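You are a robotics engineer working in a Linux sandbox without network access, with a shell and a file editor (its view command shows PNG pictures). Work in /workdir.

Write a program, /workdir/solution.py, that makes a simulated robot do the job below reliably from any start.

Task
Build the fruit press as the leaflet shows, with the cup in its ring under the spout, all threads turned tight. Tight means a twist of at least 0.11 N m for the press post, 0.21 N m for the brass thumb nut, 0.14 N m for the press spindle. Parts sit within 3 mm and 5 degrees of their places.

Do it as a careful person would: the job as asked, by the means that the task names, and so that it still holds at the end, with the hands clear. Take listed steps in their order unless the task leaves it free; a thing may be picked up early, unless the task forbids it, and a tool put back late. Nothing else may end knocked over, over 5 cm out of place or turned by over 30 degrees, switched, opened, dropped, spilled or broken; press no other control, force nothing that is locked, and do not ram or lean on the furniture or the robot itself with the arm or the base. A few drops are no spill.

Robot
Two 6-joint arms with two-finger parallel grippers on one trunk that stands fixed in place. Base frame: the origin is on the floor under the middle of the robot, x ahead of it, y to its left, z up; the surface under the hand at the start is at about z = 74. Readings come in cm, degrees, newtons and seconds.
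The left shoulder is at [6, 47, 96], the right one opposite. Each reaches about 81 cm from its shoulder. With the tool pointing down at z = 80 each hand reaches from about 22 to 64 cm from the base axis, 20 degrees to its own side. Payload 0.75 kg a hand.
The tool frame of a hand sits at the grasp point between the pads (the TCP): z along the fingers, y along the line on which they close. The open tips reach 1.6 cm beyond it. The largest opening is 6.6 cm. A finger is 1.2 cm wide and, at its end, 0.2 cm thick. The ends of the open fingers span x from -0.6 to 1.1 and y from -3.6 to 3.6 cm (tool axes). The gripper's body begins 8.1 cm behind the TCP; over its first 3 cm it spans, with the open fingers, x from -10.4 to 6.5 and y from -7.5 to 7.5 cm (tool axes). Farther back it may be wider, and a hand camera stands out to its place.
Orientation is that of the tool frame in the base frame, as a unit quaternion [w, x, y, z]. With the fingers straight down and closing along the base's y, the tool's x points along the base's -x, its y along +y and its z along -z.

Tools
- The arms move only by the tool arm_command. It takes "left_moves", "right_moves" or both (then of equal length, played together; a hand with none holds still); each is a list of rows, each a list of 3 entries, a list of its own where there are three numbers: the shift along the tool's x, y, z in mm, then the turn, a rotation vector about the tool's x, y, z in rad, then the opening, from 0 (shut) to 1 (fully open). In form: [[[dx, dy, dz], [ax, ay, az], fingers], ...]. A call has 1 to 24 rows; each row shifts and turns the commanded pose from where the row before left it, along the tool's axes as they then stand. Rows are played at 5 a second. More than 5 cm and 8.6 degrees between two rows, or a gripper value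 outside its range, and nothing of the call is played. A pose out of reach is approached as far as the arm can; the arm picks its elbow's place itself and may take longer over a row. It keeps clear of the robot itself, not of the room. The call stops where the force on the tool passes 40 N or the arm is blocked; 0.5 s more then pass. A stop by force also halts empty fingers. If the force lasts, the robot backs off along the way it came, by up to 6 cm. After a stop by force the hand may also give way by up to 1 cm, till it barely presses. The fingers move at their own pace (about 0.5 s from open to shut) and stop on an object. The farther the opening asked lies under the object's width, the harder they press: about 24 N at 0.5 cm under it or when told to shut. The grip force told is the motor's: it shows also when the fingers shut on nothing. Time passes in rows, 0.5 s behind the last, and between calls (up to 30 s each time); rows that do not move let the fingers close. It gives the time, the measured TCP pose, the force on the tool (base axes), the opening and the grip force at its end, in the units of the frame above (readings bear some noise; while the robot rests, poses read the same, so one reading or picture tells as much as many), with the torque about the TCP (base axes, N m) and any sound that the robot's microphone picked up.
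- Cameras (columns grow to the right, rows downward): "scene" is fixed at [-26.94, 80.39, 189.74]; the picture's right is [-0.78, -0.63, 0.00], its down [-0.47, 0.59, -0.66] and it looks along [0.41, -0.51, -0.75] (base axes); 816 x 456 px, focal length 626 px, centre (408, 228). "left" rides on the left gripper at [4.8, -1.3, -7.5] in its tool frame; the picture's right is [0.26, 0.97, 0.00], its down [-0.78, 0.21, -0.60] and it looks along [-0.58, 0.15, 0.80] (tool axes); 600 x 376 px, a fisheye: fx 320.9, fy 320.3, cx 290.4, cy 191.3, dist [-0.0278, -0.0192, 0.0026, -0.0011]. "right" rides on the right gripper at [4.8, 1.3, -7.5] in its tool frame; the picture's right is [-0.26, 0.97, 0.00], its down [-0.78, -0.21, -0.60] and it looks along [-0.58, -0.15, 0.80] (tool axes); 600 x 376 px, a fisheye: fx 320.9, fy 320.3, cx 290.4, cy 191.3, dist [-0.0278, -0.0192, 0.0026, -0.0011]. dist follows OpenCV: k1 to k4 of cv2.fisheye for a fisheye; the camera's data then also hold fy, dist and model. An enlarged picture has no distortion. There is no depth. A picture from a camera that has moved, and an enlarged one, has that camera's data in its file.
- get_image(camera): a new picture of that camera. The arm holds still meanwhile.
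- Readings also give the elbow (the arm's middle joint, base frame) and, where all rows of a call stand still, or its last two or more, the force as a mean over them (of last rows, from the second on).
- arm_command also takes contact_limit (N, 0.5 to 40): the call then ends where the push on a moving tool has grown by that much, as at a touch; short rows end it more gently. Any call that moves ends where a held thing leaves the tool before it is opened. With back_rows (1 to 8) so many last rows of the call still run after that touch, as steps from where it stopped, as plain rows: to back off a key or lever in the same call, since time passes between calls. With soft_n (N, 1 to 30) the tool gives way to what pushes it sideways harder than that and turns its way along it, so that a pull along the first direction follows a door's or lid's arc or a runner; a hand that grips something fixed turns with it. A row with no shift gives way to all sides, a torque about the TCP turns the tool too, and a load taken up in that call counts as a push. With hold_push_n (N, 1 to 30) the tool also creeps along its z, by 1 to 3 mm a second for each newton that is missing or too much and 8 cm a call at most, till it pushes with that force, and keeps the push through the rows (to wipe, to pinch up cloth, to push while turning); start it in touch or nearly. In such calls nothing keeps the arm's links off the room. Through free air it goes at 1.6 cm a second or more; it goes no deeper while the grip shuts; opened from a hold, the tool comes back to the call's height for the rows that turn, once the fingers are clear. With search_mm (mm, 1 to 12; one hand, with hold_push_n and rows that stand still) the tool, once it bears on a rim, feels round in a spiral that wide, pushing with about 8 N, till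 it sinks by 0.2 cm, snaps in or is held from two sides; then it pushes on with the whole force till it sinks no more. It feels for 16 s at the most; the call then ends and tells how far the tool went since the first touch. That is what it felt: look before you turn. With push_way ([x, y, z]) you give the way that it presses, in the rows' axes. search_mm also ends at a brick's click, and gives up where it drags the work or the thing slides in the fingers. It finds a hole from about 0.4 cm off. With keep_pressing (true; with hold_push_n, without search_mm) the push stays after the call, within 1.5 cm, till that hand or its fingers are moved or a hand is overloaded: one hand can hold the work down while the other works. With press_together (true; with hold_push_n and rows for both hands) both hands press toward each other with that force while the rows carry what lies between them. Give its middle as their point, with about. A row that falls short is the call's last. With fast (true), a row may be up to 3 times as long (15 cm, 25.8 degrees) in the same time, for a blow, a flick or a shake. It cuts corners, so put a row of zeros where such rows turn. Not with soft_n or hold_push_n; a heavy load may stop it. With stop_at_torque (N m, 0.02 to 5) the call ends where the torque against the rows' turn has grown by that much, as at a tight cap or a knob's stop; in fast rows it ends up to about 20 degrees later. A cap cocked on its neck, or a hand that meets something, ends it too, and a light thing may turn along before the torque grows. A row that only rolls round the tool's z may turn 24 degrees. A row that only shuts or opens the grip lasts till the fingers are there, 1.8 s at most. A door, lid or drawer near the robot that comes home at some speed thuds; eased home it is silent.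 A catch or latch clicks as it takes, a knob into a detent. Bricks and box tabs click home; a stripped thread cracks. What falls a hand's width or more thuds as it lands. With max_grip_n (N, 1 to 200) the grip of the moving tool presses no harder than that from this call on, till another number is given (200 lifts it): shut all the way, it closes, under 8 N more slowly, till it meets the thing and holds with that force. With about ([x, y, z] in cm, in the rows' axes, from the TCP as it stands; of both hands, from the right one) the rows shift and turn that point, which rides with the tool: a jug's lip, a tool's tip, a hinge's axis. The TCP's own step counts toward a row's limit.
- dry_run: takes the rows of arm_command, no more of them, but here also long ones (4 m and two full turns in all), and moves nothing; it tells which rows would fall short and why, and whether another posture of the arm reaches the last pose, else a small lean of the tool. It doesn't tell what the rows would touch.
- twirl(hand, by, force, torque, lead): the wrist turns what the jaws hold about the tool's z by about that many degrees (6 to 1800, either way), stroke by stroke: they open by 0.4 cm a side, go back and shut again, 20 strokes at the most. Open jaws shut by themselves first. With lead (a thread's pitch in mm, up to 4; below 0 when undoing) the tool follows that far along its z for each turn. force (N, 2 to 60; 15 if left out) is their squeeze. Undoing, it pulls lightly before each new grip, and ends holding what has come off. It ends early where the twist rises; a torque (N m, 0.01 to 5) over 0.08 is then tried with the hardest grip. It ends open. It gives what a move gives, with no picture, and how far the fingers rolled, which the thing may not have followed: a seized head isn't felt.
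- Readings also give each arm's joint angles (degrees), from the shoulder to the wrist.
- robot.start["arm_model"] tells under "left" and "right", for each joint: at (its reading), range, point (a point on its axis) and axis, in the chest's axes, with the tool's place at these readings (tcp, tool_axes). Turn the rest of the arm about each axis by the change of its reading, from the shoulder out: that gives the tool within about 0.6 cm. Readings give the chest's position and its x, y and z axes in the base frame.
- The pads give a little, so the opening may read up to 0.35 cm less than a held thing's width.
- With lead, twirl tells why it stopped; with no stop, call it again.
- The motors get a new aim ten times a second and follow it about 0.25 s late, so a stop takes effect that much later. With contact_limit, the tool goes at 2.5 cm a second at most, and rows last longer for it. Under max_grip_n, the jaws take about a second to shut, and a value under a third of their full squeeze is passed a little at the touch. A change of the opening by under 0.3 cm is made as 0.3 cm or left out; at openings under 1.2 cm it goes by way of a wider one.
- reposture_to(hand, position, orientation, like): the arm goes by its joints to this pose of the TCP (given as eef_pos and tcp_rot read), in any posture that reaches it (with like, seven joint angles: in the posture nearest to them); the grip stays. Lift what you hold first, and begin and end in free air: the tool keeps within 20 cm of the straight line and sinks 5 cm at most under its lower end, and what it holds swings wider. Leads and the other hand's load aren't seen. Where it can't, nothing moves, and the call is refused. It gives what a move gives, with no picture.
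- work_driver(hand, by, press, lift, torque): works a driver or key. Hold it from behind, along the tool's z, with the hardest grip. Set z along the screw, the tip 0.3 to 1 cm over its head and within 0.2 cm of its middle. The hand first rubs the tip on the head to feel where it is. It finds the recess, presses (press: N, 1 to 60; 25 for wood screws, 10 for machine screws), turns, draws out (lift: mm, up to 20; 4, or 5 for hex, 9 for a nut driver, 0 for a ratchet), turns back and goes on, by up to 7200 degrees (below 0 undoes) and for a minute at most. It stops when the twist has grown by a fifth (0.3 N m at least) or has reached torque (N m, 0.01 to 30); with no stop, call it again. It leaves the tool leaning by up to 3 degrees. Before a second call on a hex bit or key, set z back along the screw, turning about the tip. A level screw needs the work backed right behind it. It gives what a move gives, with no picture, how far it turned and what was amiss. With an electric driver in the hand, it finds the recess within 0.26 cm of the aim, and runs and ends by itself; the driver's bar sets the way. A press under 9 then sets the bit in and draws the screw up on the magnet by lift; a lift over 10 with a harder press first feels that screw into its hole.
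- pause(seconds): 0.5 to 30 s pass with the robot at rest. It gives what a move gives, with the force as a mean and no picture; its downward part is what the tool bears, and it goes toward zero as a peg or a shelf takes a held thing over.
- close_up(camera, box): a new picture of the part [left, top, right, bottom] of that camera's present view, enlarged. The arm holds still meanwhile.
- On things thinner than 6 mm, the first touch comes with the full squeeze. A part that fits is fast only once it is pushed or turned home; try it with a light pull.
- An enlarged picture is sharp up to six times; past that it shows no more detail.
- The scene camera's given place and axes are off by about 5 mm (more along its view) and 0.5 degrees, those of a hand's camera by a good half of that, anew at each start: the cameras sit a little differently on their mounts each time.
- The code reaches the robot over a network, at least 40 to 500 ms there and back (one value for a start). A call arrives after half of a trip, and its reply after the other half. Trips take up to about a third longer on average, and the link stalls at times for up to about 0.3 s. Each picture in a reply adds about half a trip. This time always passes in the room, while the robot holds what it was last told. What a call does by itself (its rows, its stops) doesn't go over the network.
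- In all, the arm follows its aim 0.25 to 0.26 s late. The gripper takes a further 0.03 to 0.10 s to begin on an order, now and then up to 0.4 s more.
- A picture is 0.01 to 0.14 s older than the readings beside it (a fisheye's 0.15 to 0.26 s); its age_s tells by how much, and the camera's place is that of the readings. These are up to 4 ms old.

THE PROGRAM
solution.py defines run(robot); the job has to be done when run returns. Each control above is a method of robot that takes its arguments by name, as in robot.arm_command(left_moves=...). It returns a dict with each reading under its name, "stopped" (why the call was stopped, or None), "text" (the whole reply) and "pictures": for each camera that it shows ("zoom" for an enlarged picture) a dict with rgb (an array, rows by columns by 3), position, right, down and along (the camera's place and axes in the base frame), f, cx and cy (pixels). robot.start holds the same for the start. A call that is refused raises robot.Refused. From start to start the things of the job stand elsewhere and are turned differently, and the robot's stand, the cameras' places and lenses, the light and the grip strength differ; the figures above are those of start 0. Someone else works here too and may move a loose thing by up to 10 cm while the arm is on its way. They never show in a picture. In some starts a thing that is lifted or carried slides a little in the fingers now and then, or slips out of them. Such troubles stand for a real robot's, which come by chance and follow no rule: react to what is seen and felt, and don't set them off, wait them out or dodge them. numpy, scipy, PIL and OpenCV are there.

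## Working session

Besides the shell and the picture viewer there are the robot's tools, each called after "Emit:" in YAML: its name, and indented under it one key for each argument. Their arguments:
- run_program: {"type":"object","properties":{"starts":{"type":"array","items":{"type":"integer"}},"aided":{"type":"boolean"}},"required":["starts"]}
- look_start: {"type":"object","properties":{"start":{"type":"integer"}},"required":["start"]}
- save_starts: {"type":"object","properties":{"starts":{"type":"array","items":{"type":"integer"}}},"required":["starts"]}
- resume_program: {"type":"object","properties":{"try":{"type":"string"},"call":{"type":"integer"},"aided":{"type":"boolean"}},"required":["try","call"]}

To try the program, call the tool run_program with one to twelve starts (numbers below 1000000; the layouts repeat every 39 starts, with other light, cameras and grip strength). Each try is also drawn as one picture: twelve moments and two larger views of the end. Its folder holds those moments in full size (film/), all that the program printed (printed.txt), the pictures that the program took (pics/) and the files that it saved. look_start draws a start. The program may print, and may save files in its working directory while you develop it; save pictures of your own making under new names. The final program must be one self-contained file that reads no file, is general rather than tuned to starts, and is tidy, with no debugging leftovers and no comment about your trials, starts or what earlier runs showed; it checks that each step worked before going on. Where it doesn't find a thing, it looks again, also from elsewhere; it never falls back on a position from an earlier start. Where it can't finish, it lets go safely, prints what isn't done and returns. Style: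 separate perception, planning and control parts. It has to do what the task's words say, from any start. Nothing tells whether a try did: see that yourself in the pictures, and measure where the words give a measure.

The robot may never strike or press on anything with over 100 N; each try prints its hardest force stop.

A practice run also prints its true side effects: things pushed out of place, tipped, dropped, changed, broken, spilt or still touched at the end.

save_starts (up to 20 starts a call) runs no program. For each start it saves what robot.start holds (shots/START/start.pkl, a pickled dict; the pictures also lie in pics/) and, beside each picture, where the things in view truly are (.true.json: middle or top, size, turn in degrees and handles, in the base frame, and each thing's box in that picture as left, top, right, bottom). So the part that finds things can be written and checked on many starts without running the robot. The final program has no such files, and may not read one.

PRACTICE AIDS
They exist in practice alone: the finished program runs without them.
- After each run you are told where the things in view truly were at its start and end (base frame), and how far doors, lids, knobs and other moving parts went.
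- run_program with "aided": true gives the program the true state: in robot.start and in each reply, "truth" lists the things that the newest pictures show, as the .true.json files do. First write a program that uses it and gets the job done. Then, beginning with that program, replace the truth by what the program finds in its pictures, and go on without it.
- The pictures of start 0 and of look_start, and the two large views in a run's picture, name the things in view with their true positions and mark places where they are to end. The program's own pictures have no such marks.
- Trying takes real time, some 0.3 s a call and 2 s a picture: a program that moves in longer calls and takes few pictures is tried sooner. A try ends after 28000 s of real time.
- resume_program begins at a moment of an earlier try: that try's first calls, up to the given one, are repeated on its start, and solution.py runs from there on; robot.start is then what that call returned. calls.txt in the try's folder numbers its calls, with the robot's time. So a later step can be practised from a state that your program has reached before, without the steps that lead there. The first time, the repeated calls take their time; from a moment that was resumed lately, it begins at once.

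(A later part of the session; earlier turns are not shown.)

```bash
cd /workdir; cat src/h_job.py
```

```text
# ======================================================================================================================
# The job
# ======================================================================================================================

class Lost(Stuck):
    """A part is not where it was thought to be."""

    def __init__(self, part, sign):
        super().__init__(f"the {part.name} has to be found again: {sign}")
        self.part = part


SHORT_STROKE, FIRM_TWIST = 35, 0.24

# Rounds of the first look: where, from the press, each hand's camera looks on its own side, and where the scene's.
SURVEYS = [(((-12, 10), (14, 12), (14, 38), (-8, 46), (-6, 28)), ((28, -25),)),
           (((-14, 22), (4, 18), (22, 26), (6, 52), (-14, 56)), ((0, -42), (0, -10), (0, 22), (0, 50), (28, 10)))]


class Job:
    def __init__(self, robot):
        start = robot.start
        self.robot = robot
        self.calibration = Calibration({hand: inv(tool_reading(start, hand)) @ Picture(start["pictures"][hand]).stated for hand in SIDES})
        self.arms = {hand: Arm(robot, chain) for hand, chain in self.calibration.chains.items()}
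        self.world = World(self.calibration)
        self.eyes = Eyes(robot, self.world, self.arms)

    def other(self, arm):
        return self.arms[other_hand(arm.hand)]

    def space(self, arm, opening=None, without=()):
        """The room that an arm has as things stand."""
        other, load = self.other(arm), arm.load and placed(arm.load.in_tool, arm.load.shape.solids)
        solids = self.world.obstacles(without) + other.solids + other.load_solids
        return Space(arm.chain, solids, max(arm.width, arm.opening) if opening is None else opening, load)

    def go(self, arm, joints, margin=2.5):
        """Takes an arm to a posture on a free way."""
        other = self.other(arm)
        if np.abs(joints - arm.joints).max() < 0.01:
            return
        if not other.load and Space(arm.chain, other.solids).clearance(joints[None])[0] < 3:
            self.park(other)
        path = self.space(arm).route(arm.joints, joints, margin)
        if path is None and np.abs(joints - parking(arm.hand)).max() > 5:
            self.park(other)
            path = self.space(arm).route(arm.joints, joints, margin)
        if path is None:
            raise Stuck(f"no free way for the {arm.hand} arm")
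        if not arm.follow(path, 0.8 if arm.load else 1.0):
            raise Stuck(f"the {arm.hand} arm was stopped on its way")

    def park(self, arm):
        if np.abs(arm.joints - parking(arm.hand)).max() > 5:
            self.go(arm, parking(arm.hand))
        if not arm.in_step:
            arm.get_in_step()

    def wake(self):
        """Brings both hands over the bench; one that starts by the wall or beyond it first climbs clear of it."""
        sure = self.eyes.overview(self.robot.start)
        for arm in self.arms.values():
            aside = arm.tool[1, 3] - self.world.press[1, 3]
            if aside > 45:
                if aside < 72 and arm.tool[2, 3] < WALL_TOP - 2:
                    arm.follow(np.linspace(arm.joints, arm.joints + [20, 0, 0, 0, 0, 0], 9), 0.5)
                arm.follow(way_up(arm.chain, arm.joints, WALL_TOP + 9), 0.5)
                arm.follow(np.linspace(arm.joints, np.where([1, 0, 0, 0, 0, 1], parking(arm.hand), arm.joints), 30))
            arm.follow(np.linspace(arm.joints, parking(arm.hand), 30))
            arm.get_in_step()
        if not sure:
            self.eyes.overview(self.robot.get_image(camera="scene"))

    def calibrate(self, arm):
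        """Looks at the press from postures that differ as much as they can."""
        hand, calibration = arm.hand, self.calibration
        tried = [arm.joints]
        while len(tried) < 15:
            count = sum(sighting.hand == hand for sighting in calibration.sightings)
            if count >= 7:
                return
            margin = 5.0 if count < 2 else 3.0
            postures, far = viewpoints(self.space(arm), moved(calibration.press, (-2, 0, 5)), (26, 32, 40), margin)
            novelty = norm((postures[:, None] - tried) * [2, 1.5, 1, 0.7, 1, 0.5], axis=2).min(1)
            downward = -arm.chain.tool(postures)[:, 2, 2]
            merit = np.minimum(novelty, 40 + 30 * count) - far - 0.12 * np.abs(postures - arm.joints).max(1)
            tried.append(postures[(merit + 100 * downward / (1 + count)).argmax()])
            self.go(arm, tried[-1], margin)
            self.eyes.sight_press(hand)
        raise Stuck(f"the {hand} camera does not find the press")

    def look_at(self, arm, target, distances, avoid=()):
        """Moves a camera to look down at a point, if it can from a place that differs from those to avoid."""
        postures, far = viewpoints(self.space(arm), target, distances)
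        if len(postures):
            tools = arm.chain.tool(postures)
            merit = -150 * tools[:, 2, 2] - far - 0.15 * np.abs(postures - arm.joints).max(1)
            for place in avoid:
                merit -= 6 * (15 - norm((tools @ arm.chain.mount)[:, :3, 3] - place, axis=1)).clip(0)
            self.go(arm, postures[merit.argmax()])
        return len(postures) > 0

    def survey(self):
        """Calibrates both arms and finds all parts; for those that do not show at once, it looks from other places."""
        world, pictures = self.world, []
        for arm in self.arms.values():
            self.calibrate(arm)
            self.park(arm)
        self.eyes.align_scene()
        for spots, overlooked in SURVEYS:
            for arm in self.arms.values():
                for x, y in spots:
                    if self.look_at(arm, moved(world.press, (x, y * SIDES[arm.hand], 2)), (40, 46)):
                        pictures.append(self.eyes.scan(arm.hand))
                self.park(arm)
            pictures += [self.eyes.overlook(moved(world.press, (x, y, 0)), 20) for x, y in overlooked]
            missing = [part for part in world.loose if part.pose is None and not self.eyes.search(part, pictures)]
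            self.pictures = pictures
            if not set(missing) - {world.leaflet}:
                world.unknown = []
                return
        raise Stuck(f"the {missing[0].name} is not found")

    def close_on(self, arm, part, frame, grip):
        """From a little way back, shuts the fingers on a part that has some pose."""
        goal = frame @ grip.tool
        arm.line(goal @ shift(z=-1.8), 0.5)
        arm.approach(goal, -1.2 * goal[:3, 2], [(PAD_MIDDLE, 0, 1.0)], 0.2, 4)
        if arm.stopped:
            raise Lost(part, "the fingers were stopped short of it")
        error = to_twist(inv(goal) @ arm.tool)
        arm.open_to(0)
        note("closed", part.name, width=arm.width, wanted=grip.width, error=error * [1, 1, 1, 57, 57, 57], grip=self.robot.last[arm.hand + "_gripper_force"])
        if not -0.45 < arm.width - grip.width < 0.25:
            raise Lost(part, "the fingers missed it")
        arm.load, part.grip_width = part, grip.width
        part.in_tool = inv(grip.tool @ from_twist(error * [1, 0, 1, 0, 1, 0]))
        part.pose = part.rack = None

    def pick_up(self, parts, target):
        _, hand, part, (variant, grip) = plan = plan_pick(self.world, parts, target)
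        note("pick", part.name, hand, cost=plan.cost, width=grip.width, at=moved(grip.tool, (PAD_MIDDLE, 0, 1)), tilt=180 - lean_of(part.pose @ variant @ grip.tool))
        arm, planned = self.arms[hand], part.pose
        arm.opening = opening_for(grip.width, TAKING_GAP)
        self.go(arm, arm.chain.joints_for(planned @ variant @ grip.tool @ shift(z=-5)))
        if not self.eyes.locate(hand, part):
            raise Lost(part, "it is no longer where it was")
        self.close_on(arm, part, part.pose @ variant, grip)
        taken_at = arm.load_pose
        arm.line(pose(LIFT * UP) @ arm.tool, 0.3)
        if arm.width < grip.width - 0.5:
            arm.load, part.pose = None, taken_at
            raise Lost(part, "it has left the fingers")
        return arm

    def hand_over(self, giver, target):
        """Passes a load to the other hand."""
        taker, part, world = self.other(giver), giver.load, self.world
        costs = putting_costs(taker.chain, world.obstacles(), part.shape, part.shape.grips, in_world(target, world.press)).min((1, 2))
        met = meeting(giver.chain, taker.chain, Grip(inv(part.in_tool), part.grip_width, 0), part.shape, costs, world.obstacles())
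        if not met:
            raise Stuck(f"the {part.name} cannot be handed over")
        _, posture, grip = met
        note("hand over", part.name, cost=met[0], at=moved(grip.tool, (PAD_MIDDLE, 0, 1)))
        self.go(giver, posture)
        self.eyes.measure_load(giver, [self.eyes.photograph(giver.hand, moved(giver.load_pose, part.shape.corners))])
        taker.opening = opening_for(grip.width, TAKING_GAP)
        self.go(taker, taker.chain.joints_for(giver.load_pose @ grip.tool @ shift(z=-5)))
        part.pose = giver.load_pose
        if not self.eyes.locate(taker.hand, part):
            raise Stuck(f"the {part.name} is not seen in the {giver.hand} hand")
        self.close_on(taker, part, part.pose, grip)
        self.let_go(giver, part)
        self.park(giver)
        return taker

    def let_go(self, arm, part):
        arm.open_to(opening_for(part.grip_width, RELEASE_GAP))
        arm.load = None
        arm.withdraw(2, 0.25)
        arm.withdraw(3, 0.5)

    def choose_seat(self, arm, target):
        """The seat at which a hand can best let go of its load, turning the load's frame to suit; or None."""
        part, world = arm.load, self.world
        costs = putting_costs(arm.chain, world.obstacles(), part.shape, [Grip(inv(part.in_tool), part.grip_width, 0)], in_world(target, world.press))[0]
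        seat, way = np.unravel_index(costs.argmin(), costs.shape)
        note("seat", target.name, cost=costs.min(), seat=seat)
        if costs.min() > 7:
            return None
        part.in_tool = part.in_tool @ inv(part.shape.symmetries[way])
        return target.seats[seat]

    def attend(self, arm, joints, frame, shape, avoid=()):
        """Before a hand goes to a posture, brings the other one's camera to watch a part that will then have a pose."""
        other, world = self.other(arm), self.world
        coming = arm.chain.solids(joints, arm.width)
        points = moved(frame, shape.corners + (shape.middle - shape.corners) * [0, 0, 0.1])
        space = Space(other.chain, world.obstacles() + arm.solids + arm.load_solids + coming + placed(frame, shape.solids))
        eye = arm.chain.camera(joints)[:3, 3]
        posture = side_view(space, other.joints, np.vstack([points, *[points[points[:, 2] < points[:, 2].mean()]] * 2]), world.part_solids() + coming, eye, arm.chain.tool(joints)[:3, 1], avoid)
        if posture is not None:
            self.go(other, posture)

    def look_at_seat(self, hands, shape, *frames):
        points = np.vstack([moved(frame, shape.corners) for frame in frames])
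        return [self.eyes.at_press(hand, points) for hand in hands]

    def aim(self, arm, target, seat, avoid):
        """Brings a load to hover by its seat and measures from two sides how it hangs there."""
        part, press = arm.load, self.world.press
        hover = press @ pose(target.hover + UP * max(0, target.mouth - seat[2, 3])) @ seat
        posture = arm.chain.joints_for(hover @ inv(part.in_tool))
        self.attend(arm, posture, hover, part.shape, avoid)
        self.go(arm, posture)
        if not self.eyes.measure_load(arm, self.look_at_seat(SIDES, part.shape, arm.load_pose, press @ seat)):
            raise Stuck(f"the {part.name} is not seen in the hand")

    def put_in(self, arm, target, seat):
        """Feeds a load into its seat. Tells whether it went in; if not, it is drawn out again."""
        part = arm.load

        def tool_at(height):
            return self.world.press @ shift(z=height - seat[2, 3]) @ seat @ inv(part.in_tool)

        def height():
            return (inv(self.world.press) @ arm.load_pose)[2, 3]

        if height() > target.mouth + 2:
            arm.line(tool_at(target.mouth + 1.1), 0.3)
        foot = moved(part.in_tool, part.shape.corners[part.shape.corners[:, 2] < 0.5])
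        above = 0.3 if target.thread else 0.05
        arm.approach(tool_at(target.mouth + above), 0.8 * UP, foot, target.play, loose=UP, sunk=above + 0.35)
        entered = max(target.mouth - 0.3, (target.mouth + seat[2, 3]) / 2)
        for goal in (target.mouth - 0.75, seat[2, 3] - 0.25, seat[2, 3] - 0.7):
            if goal > target.mouth - 0.7:
                continue
            arm.line(tool_at(goal) @ arm.bias, 0.22, free=False)
            note("pushed", goal=goal - seat[2, 3], at=to_twist(inv(self.world.press @ seat) @ arm.load_pose) * [1, 1, 1, 57, 57, 57], force=arm.force)
            if height() > entered or height() < seat[2, 3] + 0.15:
                break
        if not seat[2, 3] - 0.35 < height() < min(seat[2, 3] + 0.3, entered):
            arm.line(tool_at(target.mouth + target.hover[2]), 0.25, free=False)
            return False
        arm.relax()
        self.world.build_in(part, seat if target.thread else target.seats[0])
        self.let_go(arm, part)
        return True

    def inspect(self, arm, part, doubt):
        """Measures a part that this hand has let go of in the press. Gives its twist from where it was thought to be."""
        self.attend(arm, arm.joints, part.pose, part.shape)
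        pictures = self.look_at_seat(SIDES, part.shape, part.pose)
        self.world.put(self.world.base, self.world.press)
        seen = self.eyes.measure(part, pictures, part.pose, [doubt, 9 * doubt])
        if seen is None:
            raise Stuck(f"the {part.name} is not seen in its place")
        off = to_twist(inv(part.pose) @ seen)
        self.world.build_in(part, inv(self.world.press) @ seen)
        note("placed", part.name, off=off * [1, 1, 1, 57, 57, 57], at=part.seat[:3, 3], yaw=yaw_of(part.seat))
        return off

    def find(self, part):
        """Looks for a part from several places: first about where it was last known, then all over the bench."""
        world, pictures, eyes = self.world, [], []
        part = part.rack or part
        near = moved(part.pose, part.shape.middle)
        arm = min(self.arms.values(), key=lambda arm: norm(arm.tool[:3, 3] - near))
        world.unknown = [tube(17, (0, 14), frame=standing(*near[:2], TABLE))]
        world.put(part, None)
        for attempt in range(3):
            if self.look_at(arm, np.r_[near[:2], TABLE + 2], (36, 42), eyes):
                pictures.append(self.eyes.scan(arm.hand))
                eyes.append(pictures[-1].camera[:3, 3])
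            if attempt and self.eyes.search(part, pictures, near):
                world.unknown = []
                return
        raise Stuck(f"the {part.name} is not found")

    def recover(self, trouble):
        """Gets the arms free and the picture of the bench right again."""
        print(f"Trying again, since {trouble}.")
        for arm in self.arms.values():
            if not arm.in_step:
                arm.get_in_step()
            if not arm.load and not arm.opening:
                arm.open_to(min(FULL_OPENING, arm.width + 1))
                arm.withdraw(6, 0.4)
        if isinstance(trouble, Lost):
            self.find(trouble.part)

    def fit_part(self, parts, target):
        for attempt in range(4):
            try:
                return self._fit_part(parts, target)
            except Lost as trouble:
                self.recover(trouble)

    def _fit_part(self, parts, target):
        arm = self.pick_up(parts, target)
        seat, part = self.choose_seat(arm, target), arm.load
        if seat is None:
            arm = self.hand_over(arm, target)
            seat = self.choose_seat(arm, target)
        eyes = []
        for attempt in range(6):
            self.aim(arm, target, seat, eyes[attempt % 2:])
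            eyes.append(self.other(arm).chain.camera(self.other(arm).joints)[:3, 3])
            if (self.slide_in if target.hover[0] else self.put_in)(arm, target, seat):
                self.inspect(arm, part, spread([0.1, 0.1, 0.3], [2, 2, 2]))
                return part
        raise Stuck("does not go in")

    def stroke(self, arm, sweep, thread, frame, degrees, **options):
        """Grips a part, turns it by up to some degrees, and swings back open. Gives the turn and the twist at its end."""
        bearings = sweep.bearings[:1 + round(degrees / 5)]
        frames = frame @ shift(z=thread.pitch * (bearings - bearings[0]) / 360)
        tools = sweep.tools(frames, bearings)
        arm.open_to(0)
        if not -0.45 < arm.width - thread.hold.width < 0.25:
            raise Stuck("the fingers miss the part that they are to turn")
        through = arm.trace(tools[1:], 1.3 if degrees > SHORT_STROKE else 0.7, free=False, **options)
        reached, twist = gap_between(tools, arm.tool)[1].argmin(), arm.torque[2]
        note("stroke", turned=bearings[0] - bearings[reached], width=arm.width, twist=twist, off=to_twist(inv(tools[reached]) @ arm.tool)[:3], true=tr(self.robot, 'press post' if thread is POST_THREAD else 'brass thumb nut'))
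        arm.opening = opening_for(thread.hold.width, SWEEP_GAP)
        if not through:
            arm.open_to(arm.opening)
            arm.get_in_step()
        arm.trace(sweep.tools(frames[reached], bearings[reached::-1]), 1.3)
        return bearings[0] - bearings[reached], twist

    def screw_home(self, part, target):
        """Turns a post or a nut, which sits on its thread, down till it is tight.

        Long strokes take it most of the way. In short ones the fingers, which hold more than the twist that is asked
        for, slip on it without being thrown off."""
        thread, world = target.thread, self.world
        home = target.seats[0] @ shift(z=-thread.turns * thread.pitch)
        ends = [world.press @ target.seats[0], world.press @ home]
        sweeps = [plan_sweep(arm.chain, world.obstacles([part]), ends, thread.hold) for arm in self.arms.values()]
        if not any(sweeps):
            raise Stuck(f"no hand can turn the {target.name}")
        sweep = max(sweep for sweep in sweeps if sweep)
        arm, other = self.arms[sweep.hand], self.arms[other_hand(sweep.hand)]
        note("sweep", sweep.hand, tilt=sweep.tilt, span=np.ptp(sweep.bearings))
        part.grip_width, long_strokes = thread.hold.width, True
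        for attempt in range(5):
            left = np.clip(360 * (part.seat[2, 3] - home[2, 3]) / thread.pitch, 0, 360 * thread.turns)
            long_strokes = long_strokes and left > 450
            if Space(arm.chain, other.solids).clearance(arm.chain.joints_for(sweep.tools(ends[0], sweep.bearings))).min() < 3:
                self.park(other)
            arm.opening = opening_for(thread.hold.width, SWEEP_GAP)
            first = sweep.tools(world.press @ home @ shift(z=thread.pitch * left / 360), sweep.bearings[0])
            self.go(arm, arm.chain.joints_for(first @ shift(z=-2)))
            arm.line(first, 0.4)
            due, twists = left - 240 if long_strokes else 1.3 * left + 150, [0, 0]
            while due > 20 and min(twists[-2:]) < FIRM_TWIST:
                frame = world.press @ home @ shift(z=thread.pitch * left / 360)
                if long_strokes:
                    turned, twist = self.stroke(arm, sweep, thread, frame, due, stop_at_torque=0.27)
                    due = due if turned > min(due, np.ptp(sweep.bearings)) - 30 else 0
                else:
                    turned, twist = self.stroke(arm, sweep, thread, frame, SHORT_STROKE)
                due, left, twists = due - max(turned, 20), max(0, left - turned), twists + [twist]
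            world.build_in(part, home @ shift(z=thread.pitch * left / 360))
            self.let_go(arm, part)
            self.inspect(arm, part, spread([0.03, 0.03, 0.3], [0.2, 0.2, 2]))
            if not long_strokes and part.seat[2, 3] - home[2, 3] < 0.06 and max(twists[-3:]) > thread.twist:
                return
        raise Stuck(f"the {target.name} does not get tight")

    def slide_in(self, arm, target, seat):
        """Sets a load down short of its seat and slides it there. Tells whether it got there."""
        part, press = arm.load, self.world.press
        goal, back = press @ shift(z=-0.1) @ seat @ inv(part.in_tool), press[:3, :3] @ (target.hover * [1, 1, 0])
        arm.line(pose(back) @ goal, 0.25, free=False)
        arm.line(pose(back / 3) @ goal, 0.25, free=False)
        off = arm.approach(goal, back / 3, [part.in_tool[:3, 3]], target.play, loose=UP)
        note("slid", at=to_twist(inv(self.world.press @ seat) @ arm.load_pose) * [1, 1, 1, 57, 57, 57], force=arm.force)
        arm.relax()
        self.world.build_in(part, seat)
        self.let_go(arm, part)
        return off < 2 * target.play
```

```bash
cd /workdir; cat dev/e27.py; echo ------; cat dev/e25.py; echo -----; cat dev/elog.py; echo ----; cat dev/harness.py; echo ----; cat dev/t54.py
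```

```text
import traceback
exec(open('/workdir/dev/e25.py').read().split('def run(')[0])
def twist_test(job,part,target):
    W=job.world; thread=target.thread; home=W.press@part.seat
    sweep=max(s for s in [plan_sweep(a.chain,W.obstacles([part]),[home],thread.hold) for a in job.arms.values()] if s); arm=job.arms[sweep.hand]
    other=job.other(arm)
    if Space(arm.chain,other.solids).clearance(arm.chain.joints_for(sweep.tools(home,sweep.bearings))).min()<3: job.park(other)
    span=min(45,np.ptp(sweep.bearings)); B=sweep.bearings[len(sweep.bearings)//2]+span/2-np.arange(0,span+1,3); T=sweep.tools(home,B); arm.opening=opening_for(thread.hold.width,SWEEP_GAP)
    job.go(arm,arm.chain.joints_for(T[0]@shift(z=-2))); arm.line(T[0],0.4)
    for shut in (0,1):
        if shut: arm.open_to(0)
        out=[]
        for t in T[1:]: arm.trace(t[None],0.7,free=False); out.append((arm.torque[2],arm.width,(arm.chain.joints_for(t)-arm.joints)[5]))
        out=np.array(out); note('twist',part.name,shut,tilt=sweep.tilt,grip=job.robot.last[arm.hand+'_gripper_force'],T=out[:,0],w=out[:,1],lag=out[:,2])
        arm.open_to(opening_for(thread.hold.width,SWEEP_GAP)); arm.trace(T[::-1],1.0)
    for limit in (0.25,0.3,0.35,0.4,0.45):
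        arm.open_to(0); ok=arm.trace(T[1:13],0.7,free=False,stop_at_torque=limit); note('peak',part.name,limit,stopped=not ok,T=arm.torque[2])
        arm.open_to(opening_for(thread.hold.width,SWEEP_GAP))
        if not ok: arm.get_in_step()
        arm.trace(T[gap_between(T,arm.tool)[1].argmin()::-1],1.0)
        if ok: break
    job.let_go(arm,part)
def preview(job):
    W=job.world; part=W.spindle
    _,hand,part,(variant,grip)=plan=plan_pick(W,[part],SPINDLE_TARGET); arm=job.arms[hand]; arm.opening=opening_for(grip.width,TAKING_GAP)
    note('preview',hand,cost=plan.cost)
    job.go(arm,arm.chain.joints_for(part.pose@variant@grip.tool@shift(z=-5))); job.eyes.locate(hand,part); job.park(arm)
def run(robot):
    robot=NOTE['robot']=Logged(robot); job=Job(robot); job.wake(); W=job.world
    def step(name,f):
        if any(a.load for a in job.arms.values()): return
        t=robot.t
        try: f(); print(name,'ok %d'%(robot.t-t),end='; '); save_state(job,name); return True
        except Exception as e:
            print('\nFAIL',name,robot.n,repr(e) if isinstance(e,Stuck) else traceback.format_exc()[-700:]); save_state(job,'stuck'+name)
            try:
                for a in job.arms.values():
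                    if not a.in_step: a.get_in_step()
                    if not a.load and not a.opening: a.open_to(min(6.6,a.width+1)); a.withdraw(5,0.4)
            except Exception as e: print(repr(e))
    def threaded(parts,t,test=False):
        p=job.fit_part([p for p in parts if p.rack is W.post_rack],t); job.screw_home(p,t)
        if test: twist_test(job,p,t)
    ok=step('survey',job.survey); dump_case('survey',job.pictures,values=job.calibration.values,truth=true_things(robot.start))
    if not ok: return
    if lean_of(W.spindle.pose)>20: step('preview',lambda:preview(job))
    step('ram',lambda:job.fit_part([W.ram],RAM_TARGET))
    if all([step(h+'post',lambda:threaded(W.posts,post_target(h),h=='left')) for h in SIDES]) and step('yoke',lambda:job.fit_part([W.yoke],YOKE_TARGET)):
        for h in SIDES: step(h+'nut',lambda:threaded(W.nuts,nut_target(h),True))
        if step('spindle',lambda:job.fit_part([W.spindle],SPINDLE_TARGET)): step('crank',lambda:crank_test(job,35 if abs(W.press[0,3]-46)<1 else 14))
    step('cup',lambda:job.fit_part([W.cup],CUP_TARGET))
    for a in job.arms.values(): step('park',lambda:job.park(a))
------
def crank_test(job,limit):
    W=job.world; part=W.spindle; top=part.pose[:3,3].copy(); home=np.r_[top[:2],74+16.8]
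    crank=max(c for c in [plan_crank(a.chain,W.obstacles([part]),top,home) for a in job.arms.values()] if c)
    arm=job.arms[crank.hand]; note('crank',crank)
    start=(crank.first-yaw_of(part.pose)-Crank.LEAD)%180; foot=top.copy(); arm.opening=0
    job.go(arm,arm.chain.joints_for(Crank.HOP@crank.tools(foot,start)))
    for stroke in range(40):
        first=crank.tools(foot,start)
        arm.line(Crank.HOP@first,0.5); arm.line(first,0.4)
        a=start; stuck=False
        while a<Crank.SPAN:
            b=min(Crank.SPAN,a+(8 if stuck else 30)); T=crank.tools(foot,np.linspace(a,b,4)[1:]); a=b
            arm.trace(T,0.35,free=False)
            way=(crank.tools(foot,a+1)-T[-1])[:3,3]; way/=norm(way); d=(T[-1]@shift(.3,0,1)-arm.tool@shift(.3,0,1))[:3,3]
            note('push',stroke,a=int(a),lag=d@way,up=-d[2],F=-arm.force@way,force=arm.force,torque=arm.torque,dq=arm.chain.joints_for(T[-1])-arm.joints)
            stuck=stuck or d@way>0.9
            if stuck and (-arm.force@way>limit or arm.stopped or d@way>4): break
        here=moved(arm.tool,(.3,0,.6)); az=math.degrees(math.atan2(*(here-foot)[1::-1]))
        if stuck and not arm.stopped: arm.trace(crank.tools(foot,[crank.first-az-8]),0.35,free=False)
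        if not arm.in_step: arm.get_in_step()
        arm.line(Crank.HOP@arm.tool,0.4)
        if stroke<3 or stroke%3==2 or stuck:
            W.build_in(part,inv(W.press)@standing(*foot,az-25)); job.inspect(arm,part,spread([.05,.05,.4],[.7,.7,10])); foot=np.r_[top[:2],part.pose[2,3]]
            note('bar',stroke,a=(crank.first-yaw_of(part.pose))%180,finger=(crank.first-az)%360,z=foot[2]-74)
        if stuck and a<Crank.SPAN: break
        start=0
    arm.open_to(2); job.park(arm)
def run(robot):
    robot=NOTE['robot']=Logged(robot); job=Job(robot); job.wake(); W=job.world
    for a in job.arms.values(): job.calibrate(a); job.park(a)
    put_truth(W,true_things(robot.start)); W.put(W.spindle,W.post_rack.pose@SPINDLE_SEAT@turn('z',90)); W.unknown=[]
    pics=[]; a=job.arms['right']
    for k in range(2):
        job.look_at(a,W.spindle.pose[:3,3]+[0,0,5],(26,32),[p.camera[:3,3] for p in pics]); pics.append(job.eyes.scan('right'))
    job.eyes.search(W.spindle,pics,W.spindle.pose[:3,3])
    try:
        job.fit_part([W.ram],RAM_TARGET); save_state(job,'ram')
        for h in SIDES:
            t=post_target(h); p=job.fit_part([p for p in W.posts if p.rack is W.post_rack],t); job.screw_home(p,t); save_state(job,'post')
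        job.fit_part([W.yoke],YOKE_TARGET); save_state(job,'yoke')
        for h in SIDES:
            t=nut_target(h); p=job.fit_part([p for p in W.nuts if p.rack is W.post_rack],t); job.screw_home(p,t); save_state(job,'nut')
        job.fit_part([W.spindle],SPINDLE_TARGET); save_state(job,'spindleon')
        crank_test(job,35 if abs(W.press[0,3]-46)<1 else 14); save_state(job,'spindle')
    except Stuck as e:
        print('STUCK',e); save_state(job,'stuck')
    if not any(a.load for a in job.arms.values()):
        job.fit_part([W.cup],CUP_TARGET); save_state(job,'cup')
        for a in job.arms.values(): job.park(a)
-----
def tr(robot,name):
    o=[o for o in true_things(robot.last) if o['name']==name]
    return (o[0]['centre'],o[0]['yaw'],o[0]['tilt']) if o else None
def log(arm,tag,name='press post'):
    r=arm.robot; print(r.n,tag,tr(r,name),'F',arm.force.round(0),'T',arm.torque,'trail',arm._command-arm.joints,'w',arm.width,r.last.get(arm.hand+'_gripper_force'),'z %.2f yaw %.1f'%(arm.tool[2,3],yaw_of(arm.tool)))
def resume(robot,path):
    path=glob.glob('/workdir/runs/'+path.replace('/','*/state/')+'*')[0]
    robot=NOTE['robot']=Logged(robot,int(os.path.basename(path).split('_')[0])); return robot,load_state(path,robot)
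_resume=resume
def resume(robot,path):
    robot,job=_resume(robot,path)
    for a in job.arms.values(): a.__dict__.setdefault('sent_opening',a.opening)
    job.world.__dict__.setdefault('unknown',[]); return robot,job
----
"""dev: logging proxy. exec'd after the src modules."""
import pickle,time,os,glob,json
class Logged:
    def __init__(s,robot,base=0):
        s.__dict__.update(_r=robot,calls=[],start=robot.start,Refused=robot.Refused,base=base,t=robot.start.get('t',0),last=robot.start)
    def __getattr__(s,name):
        if name.startswith('_'): raise AttributeError(name)
        f=getattr(s._r,name)
        def call(**kw):
            r=f(**kw); e={k:v for k,v in r.items() if k!='pictures'}
            e['pictures']={c:{**p,'rgb':cv2.imencode('.png',p['rgb'],[cv2.IMWRITE_PNG_COMPRESSION,1])[1]} for c,p in (r.get('pictures') or {}).items()}
            s.calls.append(name); s.t=r.get('t',s.t); s.last=r
            with open('calls.pkl','ab') as o: pickle.dump((name,kw,e),o)
            if r.get('stopped'): print('   STOP',s.n,r['stopped'])
            if r.get('sound'): print('   SOUND',s.n,r['sound'])
            return r
        return call
    @property
    def n(s): return s.base+len(s.calls)
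def read_calls(folder):
    out=[]
    with open(folder+'/calls.pkl','rb') as f:
        while True:
            try: out.append(pickle.load(f))
            except EOFError: return out
def unpack(e): return {**e,'pictures':{c:{**p,'rgb':cv2.imdecode(p['rgb'],1)} for c,p in e['pictures'].items()}}
NOTE={'robot':None,'k':0,'save':True,'all':False}
def note(*words,show=None,quiet=False,**values):
    r=NOTE['robot']; f=lambda v:('%.2f'%v if isinstance(v,float) else str(v.round(2) if isinstance(v,np.ndarray) else v))
    line=f"[{r.n if r else ''}] "+' '.join(map(str,words))+' '+' '.join(k+'='+f(v) for k,v in values.items())
    if show is not None and NOTE['save']:
        NOTE['k']+=1; os.makedirs('show',exist_ok=True); pic=show[0]; im=pic.rgb.copy()
        for shape,frame in zip(show[1::2],show[2::2]):
            P=shape.outline(moved(inv(frame),pic.camera[:3,3]))[0]; P=P[pic.shows(frame,P,shape.solids)]
            for u in pic.pixels(moved(inv(pic.camera)@frame,P)): cv2.circle(im,tuple(np.round(u*16).astype(int).tolist()),14,(0,255,255),-1,cv2.LINE_AA,4)
        cv2.drawContours(im,cv2.findContours(pic.covered,cv2.RETR_EXTERNAL,cv2.CHAIN_APPROX_SIMPLE)[0],-1,(255,0,255),1)
        cv2.imwrite('show/%04d_%s.jpg'%(r.n if r else NOTE['k'],'_'.join(map(str,words)).replace(' ','')),im[...,::-1],[cv2.IMWRITE_JPEG_QUALITY,88])
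    if NOTE['save']:
        with open('notes.txt','a') as o: o.write(line+'\n')
    if NOTE['all']: print(line)
def save_state(job,name):
    r=job.robot
    class P(pickle.Pickler):
        def persistent_id(s,o):
            if o is r: return 'robot'
            if isinstance(o,Zoom): return 'zoom'
            for k,v in globals().items():
                if isinstance(v,Shape) and v is o: return k
        def reducer_override(s,o):
            if type(o).__name__ in ('Job','Arm','World','Eyes','Part','Calibration','Chain'): return (dict,(),None,None,iter({**o.__dict__,'__cls':type(o).__name__}.items()))
            if isinstance(o,Picture) and o is not job.eyes.scene: return (type(None),())
            if isinstance(o,Picture): return (dict,(),None,None,iter({'__cls':'Picture',**{k:getattr(o,k) for k in ('stated','focal','centre','size')}}.items()))
            if isinstance(o,tuple) and hasattr(o,'_fields'): return (dict,([('__nt',type(o).__name__),('v',list(o))],))
            return NotImplemented
    os.makedirs('state',exist_ok=True)
    with open(f'state/{r.n}_{name}.pkl','wb') as f: P(f).dump(job)
def load_state(path,robot):
    class U(pickle.Unpickler):
        def persistent_load(s,k): return robot if k=='robot' else Zoom(pickle.load(open('/workdir/shots/0/start.pkl','rb'))['pictures']['left']) if k=='zoom' else globals()[k]
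    memo={}
    def fix(o):
        if id(o) in memo: return memo[id(o)]
        if isinstance(o,dict) and '__cls' in o:
            n=memo[id(o)]=object.__new__(globals()[o['__cls']]); n.__dict__.update({k:fix(v) for k,v in o.items() if k!='__cls'}); return n
        if isinstance(o,dict) and '__nt' in o: return globals()[o['__nt']](*map(fix,o['v']))
        if isinstance(o,dict): n=memo[id(o)]={}; n.update({k:fix(v) for k,v in o.items()}); return n
        if isinstance(o,list): n=memo[id(o)]=[]; n.extend(map(fix,o)); return n
        return o
    root=U(open(path,'rb')).load(); return fix(root)
def true_things(reply):
    t=reply['truth']; t=t.get('scene',t) if isinstance(t,dict) else t
    return t['things'] if isinstance(t,dict) else t
def put_truth(W,things):
    by={}
    for o in things: by.setdefault(o['name'],[]).append(o)
    for name,p in (('basket hoop',W.hoop),('pressing ram',W.ram),('press yoke',W.yoke),('enamel juice cup',W.cup)):
        if name in by: o=by[name][0]; W.put(p,standing(*o['centre'][:2],74,o['yaw']+(0 if name!='basket hoop' else 0)))
    if len(by.get('oak stave',[]))==10: W.put(W.stave_rack,standing(*np.mean([o['centre'] for o in by['oak stave']],0)[:2],74,by['oak stave'][0]['yaw']))
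    if 'press post' in by: o=by['press post'][0]; W.put(W.post_rack,standing(*o['centre'][:2],74,o['yaw'])@shift(10.5))
def pack_picture(p):
    d={k:v for k,v in p.__dict__.items() if k not in('light','colours','rgb','covered','loads')}
    return d,cv2.imencode('.png',p.rgb,[cv2.IMWRITE_PNG_COMPRESSION,1])[1],cv2.imencode('.png',p.covered)[1]
def unpack_picture(t):
    p=object.__new__(Picture); p.__dict__.update(t[0]); p.rgb=cv2.imdecode(t[1],1); p.covered=cv2.imdecode(t[2],0)
    p.light=cv2.GaussianBlur((p.rgb/np.float32(128))**np.float32(2.2),(0,0),0.8); return p
def dump_case(tag,pictures,**kw):
    if NOTE['save']:
        os.makedirs('cases',exist_ok=True); r=NOTE['robot']
        pickle.dump(dict(kw,pictures=[pack_picture(p) for p in pictures]),open('cases/%04d_%s.pkl'%(r.n,tag.replace(' ','')),'wb'))
def load_case(path):
    c=pickle.load(open(path,'rb')); c['pictures']=[unpack_picture(t) for t in c['pictures']]; return c
_measure=Eyes.measure
def _dumping_measure(s,part,pictures,guess,*a,**k):
    out=_measure(s,part,pictures,guess,*a,**k); arm=[x for x in s.arms.values() if x.load is part]
    dump_case(('held_' if arm else 'placed_')+part.name,pictures,guess=guess,args=a,out=out,tool=arm[0].tool if arm else None,press=s.world.press); return out
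Eyes.measure=_dumping_measure
class Replay:
    class Refused(Exception): pass
    class End(Exception): pass
    def __init__(s,folder,n): s.log=read_calls(folder); s.n=n; s.last=unpack(s.log[n-1][2]); s.start=s.last
    def __getattr__(s,name):
        if name.startswith('_'): raise AttributeError(name)
        def call(**kw):
            if s.n>=len(s.log) or s.log[s.n][0]!=name: raise s.End(f'{s.n} {name}')
            s.n+=1; s.last=unpack(s.log[s.n-1][2]); return s.last
        return call
def replay(folder,state):
    path=glob.glob(folder+'/state/'+state+'*')[0]
    r=NOTE['robot']=Replay(folder,int(os.path.basename(path).split('_')[0])); return r,load_state(path,r)
----
exec(open('/workdir/dev/lib.py').read())
NOTE['save']=False; ims=[]
for folder in sorted(glob.glob('/workdir/runs/035_*')):
    g=glob.glob(folder+'/cases/*close*')
    if not g: continue
    c=load_case(g[0]); G=c['guess']; print(folder[-7:],'guess',(moved(G,[(0,0,0),(0,0,8),(4,0,8),(-4,0,8)])[:,2]-74))
    for p in c['pictures'][:3]:
        out=[]
        for shape in (SPINDLE.lying,SPINDLE):
            f=fit_shape([p],shape,G,spread_about(G,pose(moved(G,(0,0,6))),0.7,7)); f=fit_shape([p],shape,f.pose,spread_about(G,pose(moved(G,(0,0,6))),0.3,4))
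            out.append('s%.2f %s %s'%(f.support,moved(f.pose,(0,0,5.4))[:2],moved(f.pose,[(0,0,0),(0,0,8),(4,0,8),(-4,0,8)])[:,2]-74))
            if shape is SPINDLE.lying: ims.append(cv2.resize(draw(p,[(shape,f.pose)],1),(320,320),interpolation=cv2.INTER_AREA))
        print('   ',p.hand[0],'%.0f'%norm(p.camera[:3,3]-moved(G,(0,0,6))),' || '.join(out))
while len(ims)%6: ims.append(ims[0]*0)
cv2.imwrite('/tmp/m.png',np.vstack([np.hstack(ims[i:i+6]) for i in range(0,len(ims),6)])[...,::-1])
```

```bash
cd /workdir; cat dev/e28.py; cat dev/t51.py; cat dev/lib.py; cat dev/use.sh
```

```text
def run(robot):
    robot=NOTE['robot']=Logged(robot); job=Job(robot); job.wake(); W=job.world
    try: job.survey()
    except Stuck as e: print('STUCK',e)
    dump_case('survey',job.pictures,values=job.calibration.values,truth=true_things(robot.start)); save_state(job,'survey')
    print(len(job.pictures),'t',robot.t)
    part=W.spindle
    if part.pose is None: return
    at=moved(part.pose,(0,0,5)); pics=[]
    for arm in sorted(job.arms.values(),key=lambda a:norm(a.chain.stand[:3,3]-at)):
        eyes=[]
        for d in ((24,),(17,20),(17,20)):
            if len(pics)<4 and job.look_at(arm,at,d,eyes):
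                p=job.eyes.photograph(arm.hand,moved(part.pose,SPINDLE.corners),0.1,[part]); pics.append(p); eyes.append(p.camera[:3,3])
        job.park(arm)
    dump_case('close',pics,guess=part.pose,press=W.press)
exec(open('/workdir/dev/t44.py').read().split("if __name__")[0])
for folder in sorted(sum((glob.glob('/workdir/runs/'+a) for a in sys.argv[1:]),[])):
    job,c=survey_case(folder); W=job.world; F=pickle.load(open(folder+'/found.pkl','rb')); W.unknown=[]
    for p in W.loose: W.put(p,F[p.name])
    t=time.process_time(); job.eyes.search(W.spindle,c['pictures']); t1=time.process_time()
    for p,h in zip(W.posts,SIDES): W.build_in(p,shift(0,SIDES[h]*STUD_SPAN,LUG_TOP))
    for p,h in zip(W.nuts,SIDES): W.build_in(p,shift(0,SIDES[h]*STUD_SPAN,19.72))
    for p,b in zip(W.staves,sum(SLOT_BEARINGS,())): W.build_in(p,stave_target(b).seats[0])
    for p,T in ((W.hoop,HOOP_TARGET),(W.ram,RAM_TARGET),(W.yoke,YOKE_TARGET)): W.build_in(p,T.seats[0])
    try:
        pk=plan_pick(W,[W.spindle],SPINDLE_TARGET); g=pk.grip[1]; tool=W.spindle.pose@pk.grip[0]@g.tool
        print(folder[-7:],'%.1f %.1fs'%(t1-t,time.process_time()-t1),moved(W.spindle.pose,[(0,0,0),(0,0,8),(4,0,8),(-4,0,8)])[:,2]-74,pk.hand,'cost %.1f'%pk.cost,g.width,moved(g.tool,(.3,0,1)),'in part %.0f'%(180-lean_of(g.tool)),'tilt %.0f'%(180-lean_of(tool)))
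    except Stuck as e: print(folder[-7:],e)
"""dev: loads the src modules into one namespace, plus drawing helpers"""
import glob,sys,pickle,json,time
sys.path.insert(0,'/workdir/tools')
for _f in sorted(glob.glob('/workdir/src/*.py')): exec(compile(open(_f).read(),_f,'exec'))
from mont import mont
np.set_printoptions(suppress=True,linewidth=200,precision=2)
def load(s): return pickle.load(open(f'/workdir/shots/{s}/start.pkl','rb'))
def truth(s,cam='scene'): return json.load(open(glob.glob(f'/workdir/shots/{s}/pics/*{cam}.true.json')[0]))
def draw(pic,items,s=1.0,colour=(0,255,255),crop=None):
    im=cv2.resize(pic.rgb,None,fx=s,fy=s,interpolation=cv2.INTER_CUBIC); allu=[]
    for shape,frame in items:
        P=shape.outline(moved(inv(frame),pic.camera[:3,3]))[0]; P=P[pic.shows(frame,P,shape.solids)]
        for u in (pic.pixels(moved(inv(pic.camera)@frame,P))+0.5)*s-0.5:
            cv2.circle(im,tuple(np.round(u*16).astype(int)),12,colour,-1,cv2.LINE_AA,4); allu.append(u)
    cs,_=cv2.findContours(cv2.resize(pic.covered,None,fx=s,fy=s),cv2.RETR_EXTERNAL,cv2.CHAIN_APPROX_SIMPLE); cv2.drawContours(im,cs,-1,(255,0,255),1)
    if crop and allu:
        c=np.mean([np.min(allu,0),np.max(allu,0)],0); im=cv2.getRectSubPix(im,(crop,crop),tuple(map(float,np.round(c)+.5*(1-crop%2))))
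    return im
exec(open('/workdir/dev/harness.py').read())
def run_pictures(folder,cal,upto=10**9):
    out=[]
    for i,(n,kw,e) in enumerate(read_calls(folder)[:upto]):
        if 'left_joint angles' in e: last=e
        if n=='close_up' and kw['camera'] in SIDES:
            h=kw['camera']; p=Picture(unpack(e)['pictures']['zoom']); p.hand,p.joints,p.n,p.reply=h,joint_reading(last,h),i+1,last
            p.camera=cal.chains[h].camera(p.joints); p.robot_solids=[]; p.anchored=None; p.loads=[]
            for sign in (1,-1): p.cover(moved(inv(cal.chains[h].mount), finger_corners(last[h+'_gripper_width'], sign, (1.7, -4.4, -5.6))), 0.012 * p.focal)
            out.append(p)
    return out

def calibrated(name):
    mounts,press,S=pickle.load(open('/workdir/dev/sight2.pkl','rb'))[name]; cal=Calibration(mounts); cal.expect(press[:2,3],2)
    for s in S: cal.add(*s[:4])
    return cal
#!/bin/bash
# dev solution.py = src + harness + given experiment files
cd /workdir; cat src/*.py dev/harness.py "$@" > solution.py; echo "np.set_printoptions(suppress=True,linewidth=200,precision=2)" >> solution.py; python dev/lint.py solution.py
```

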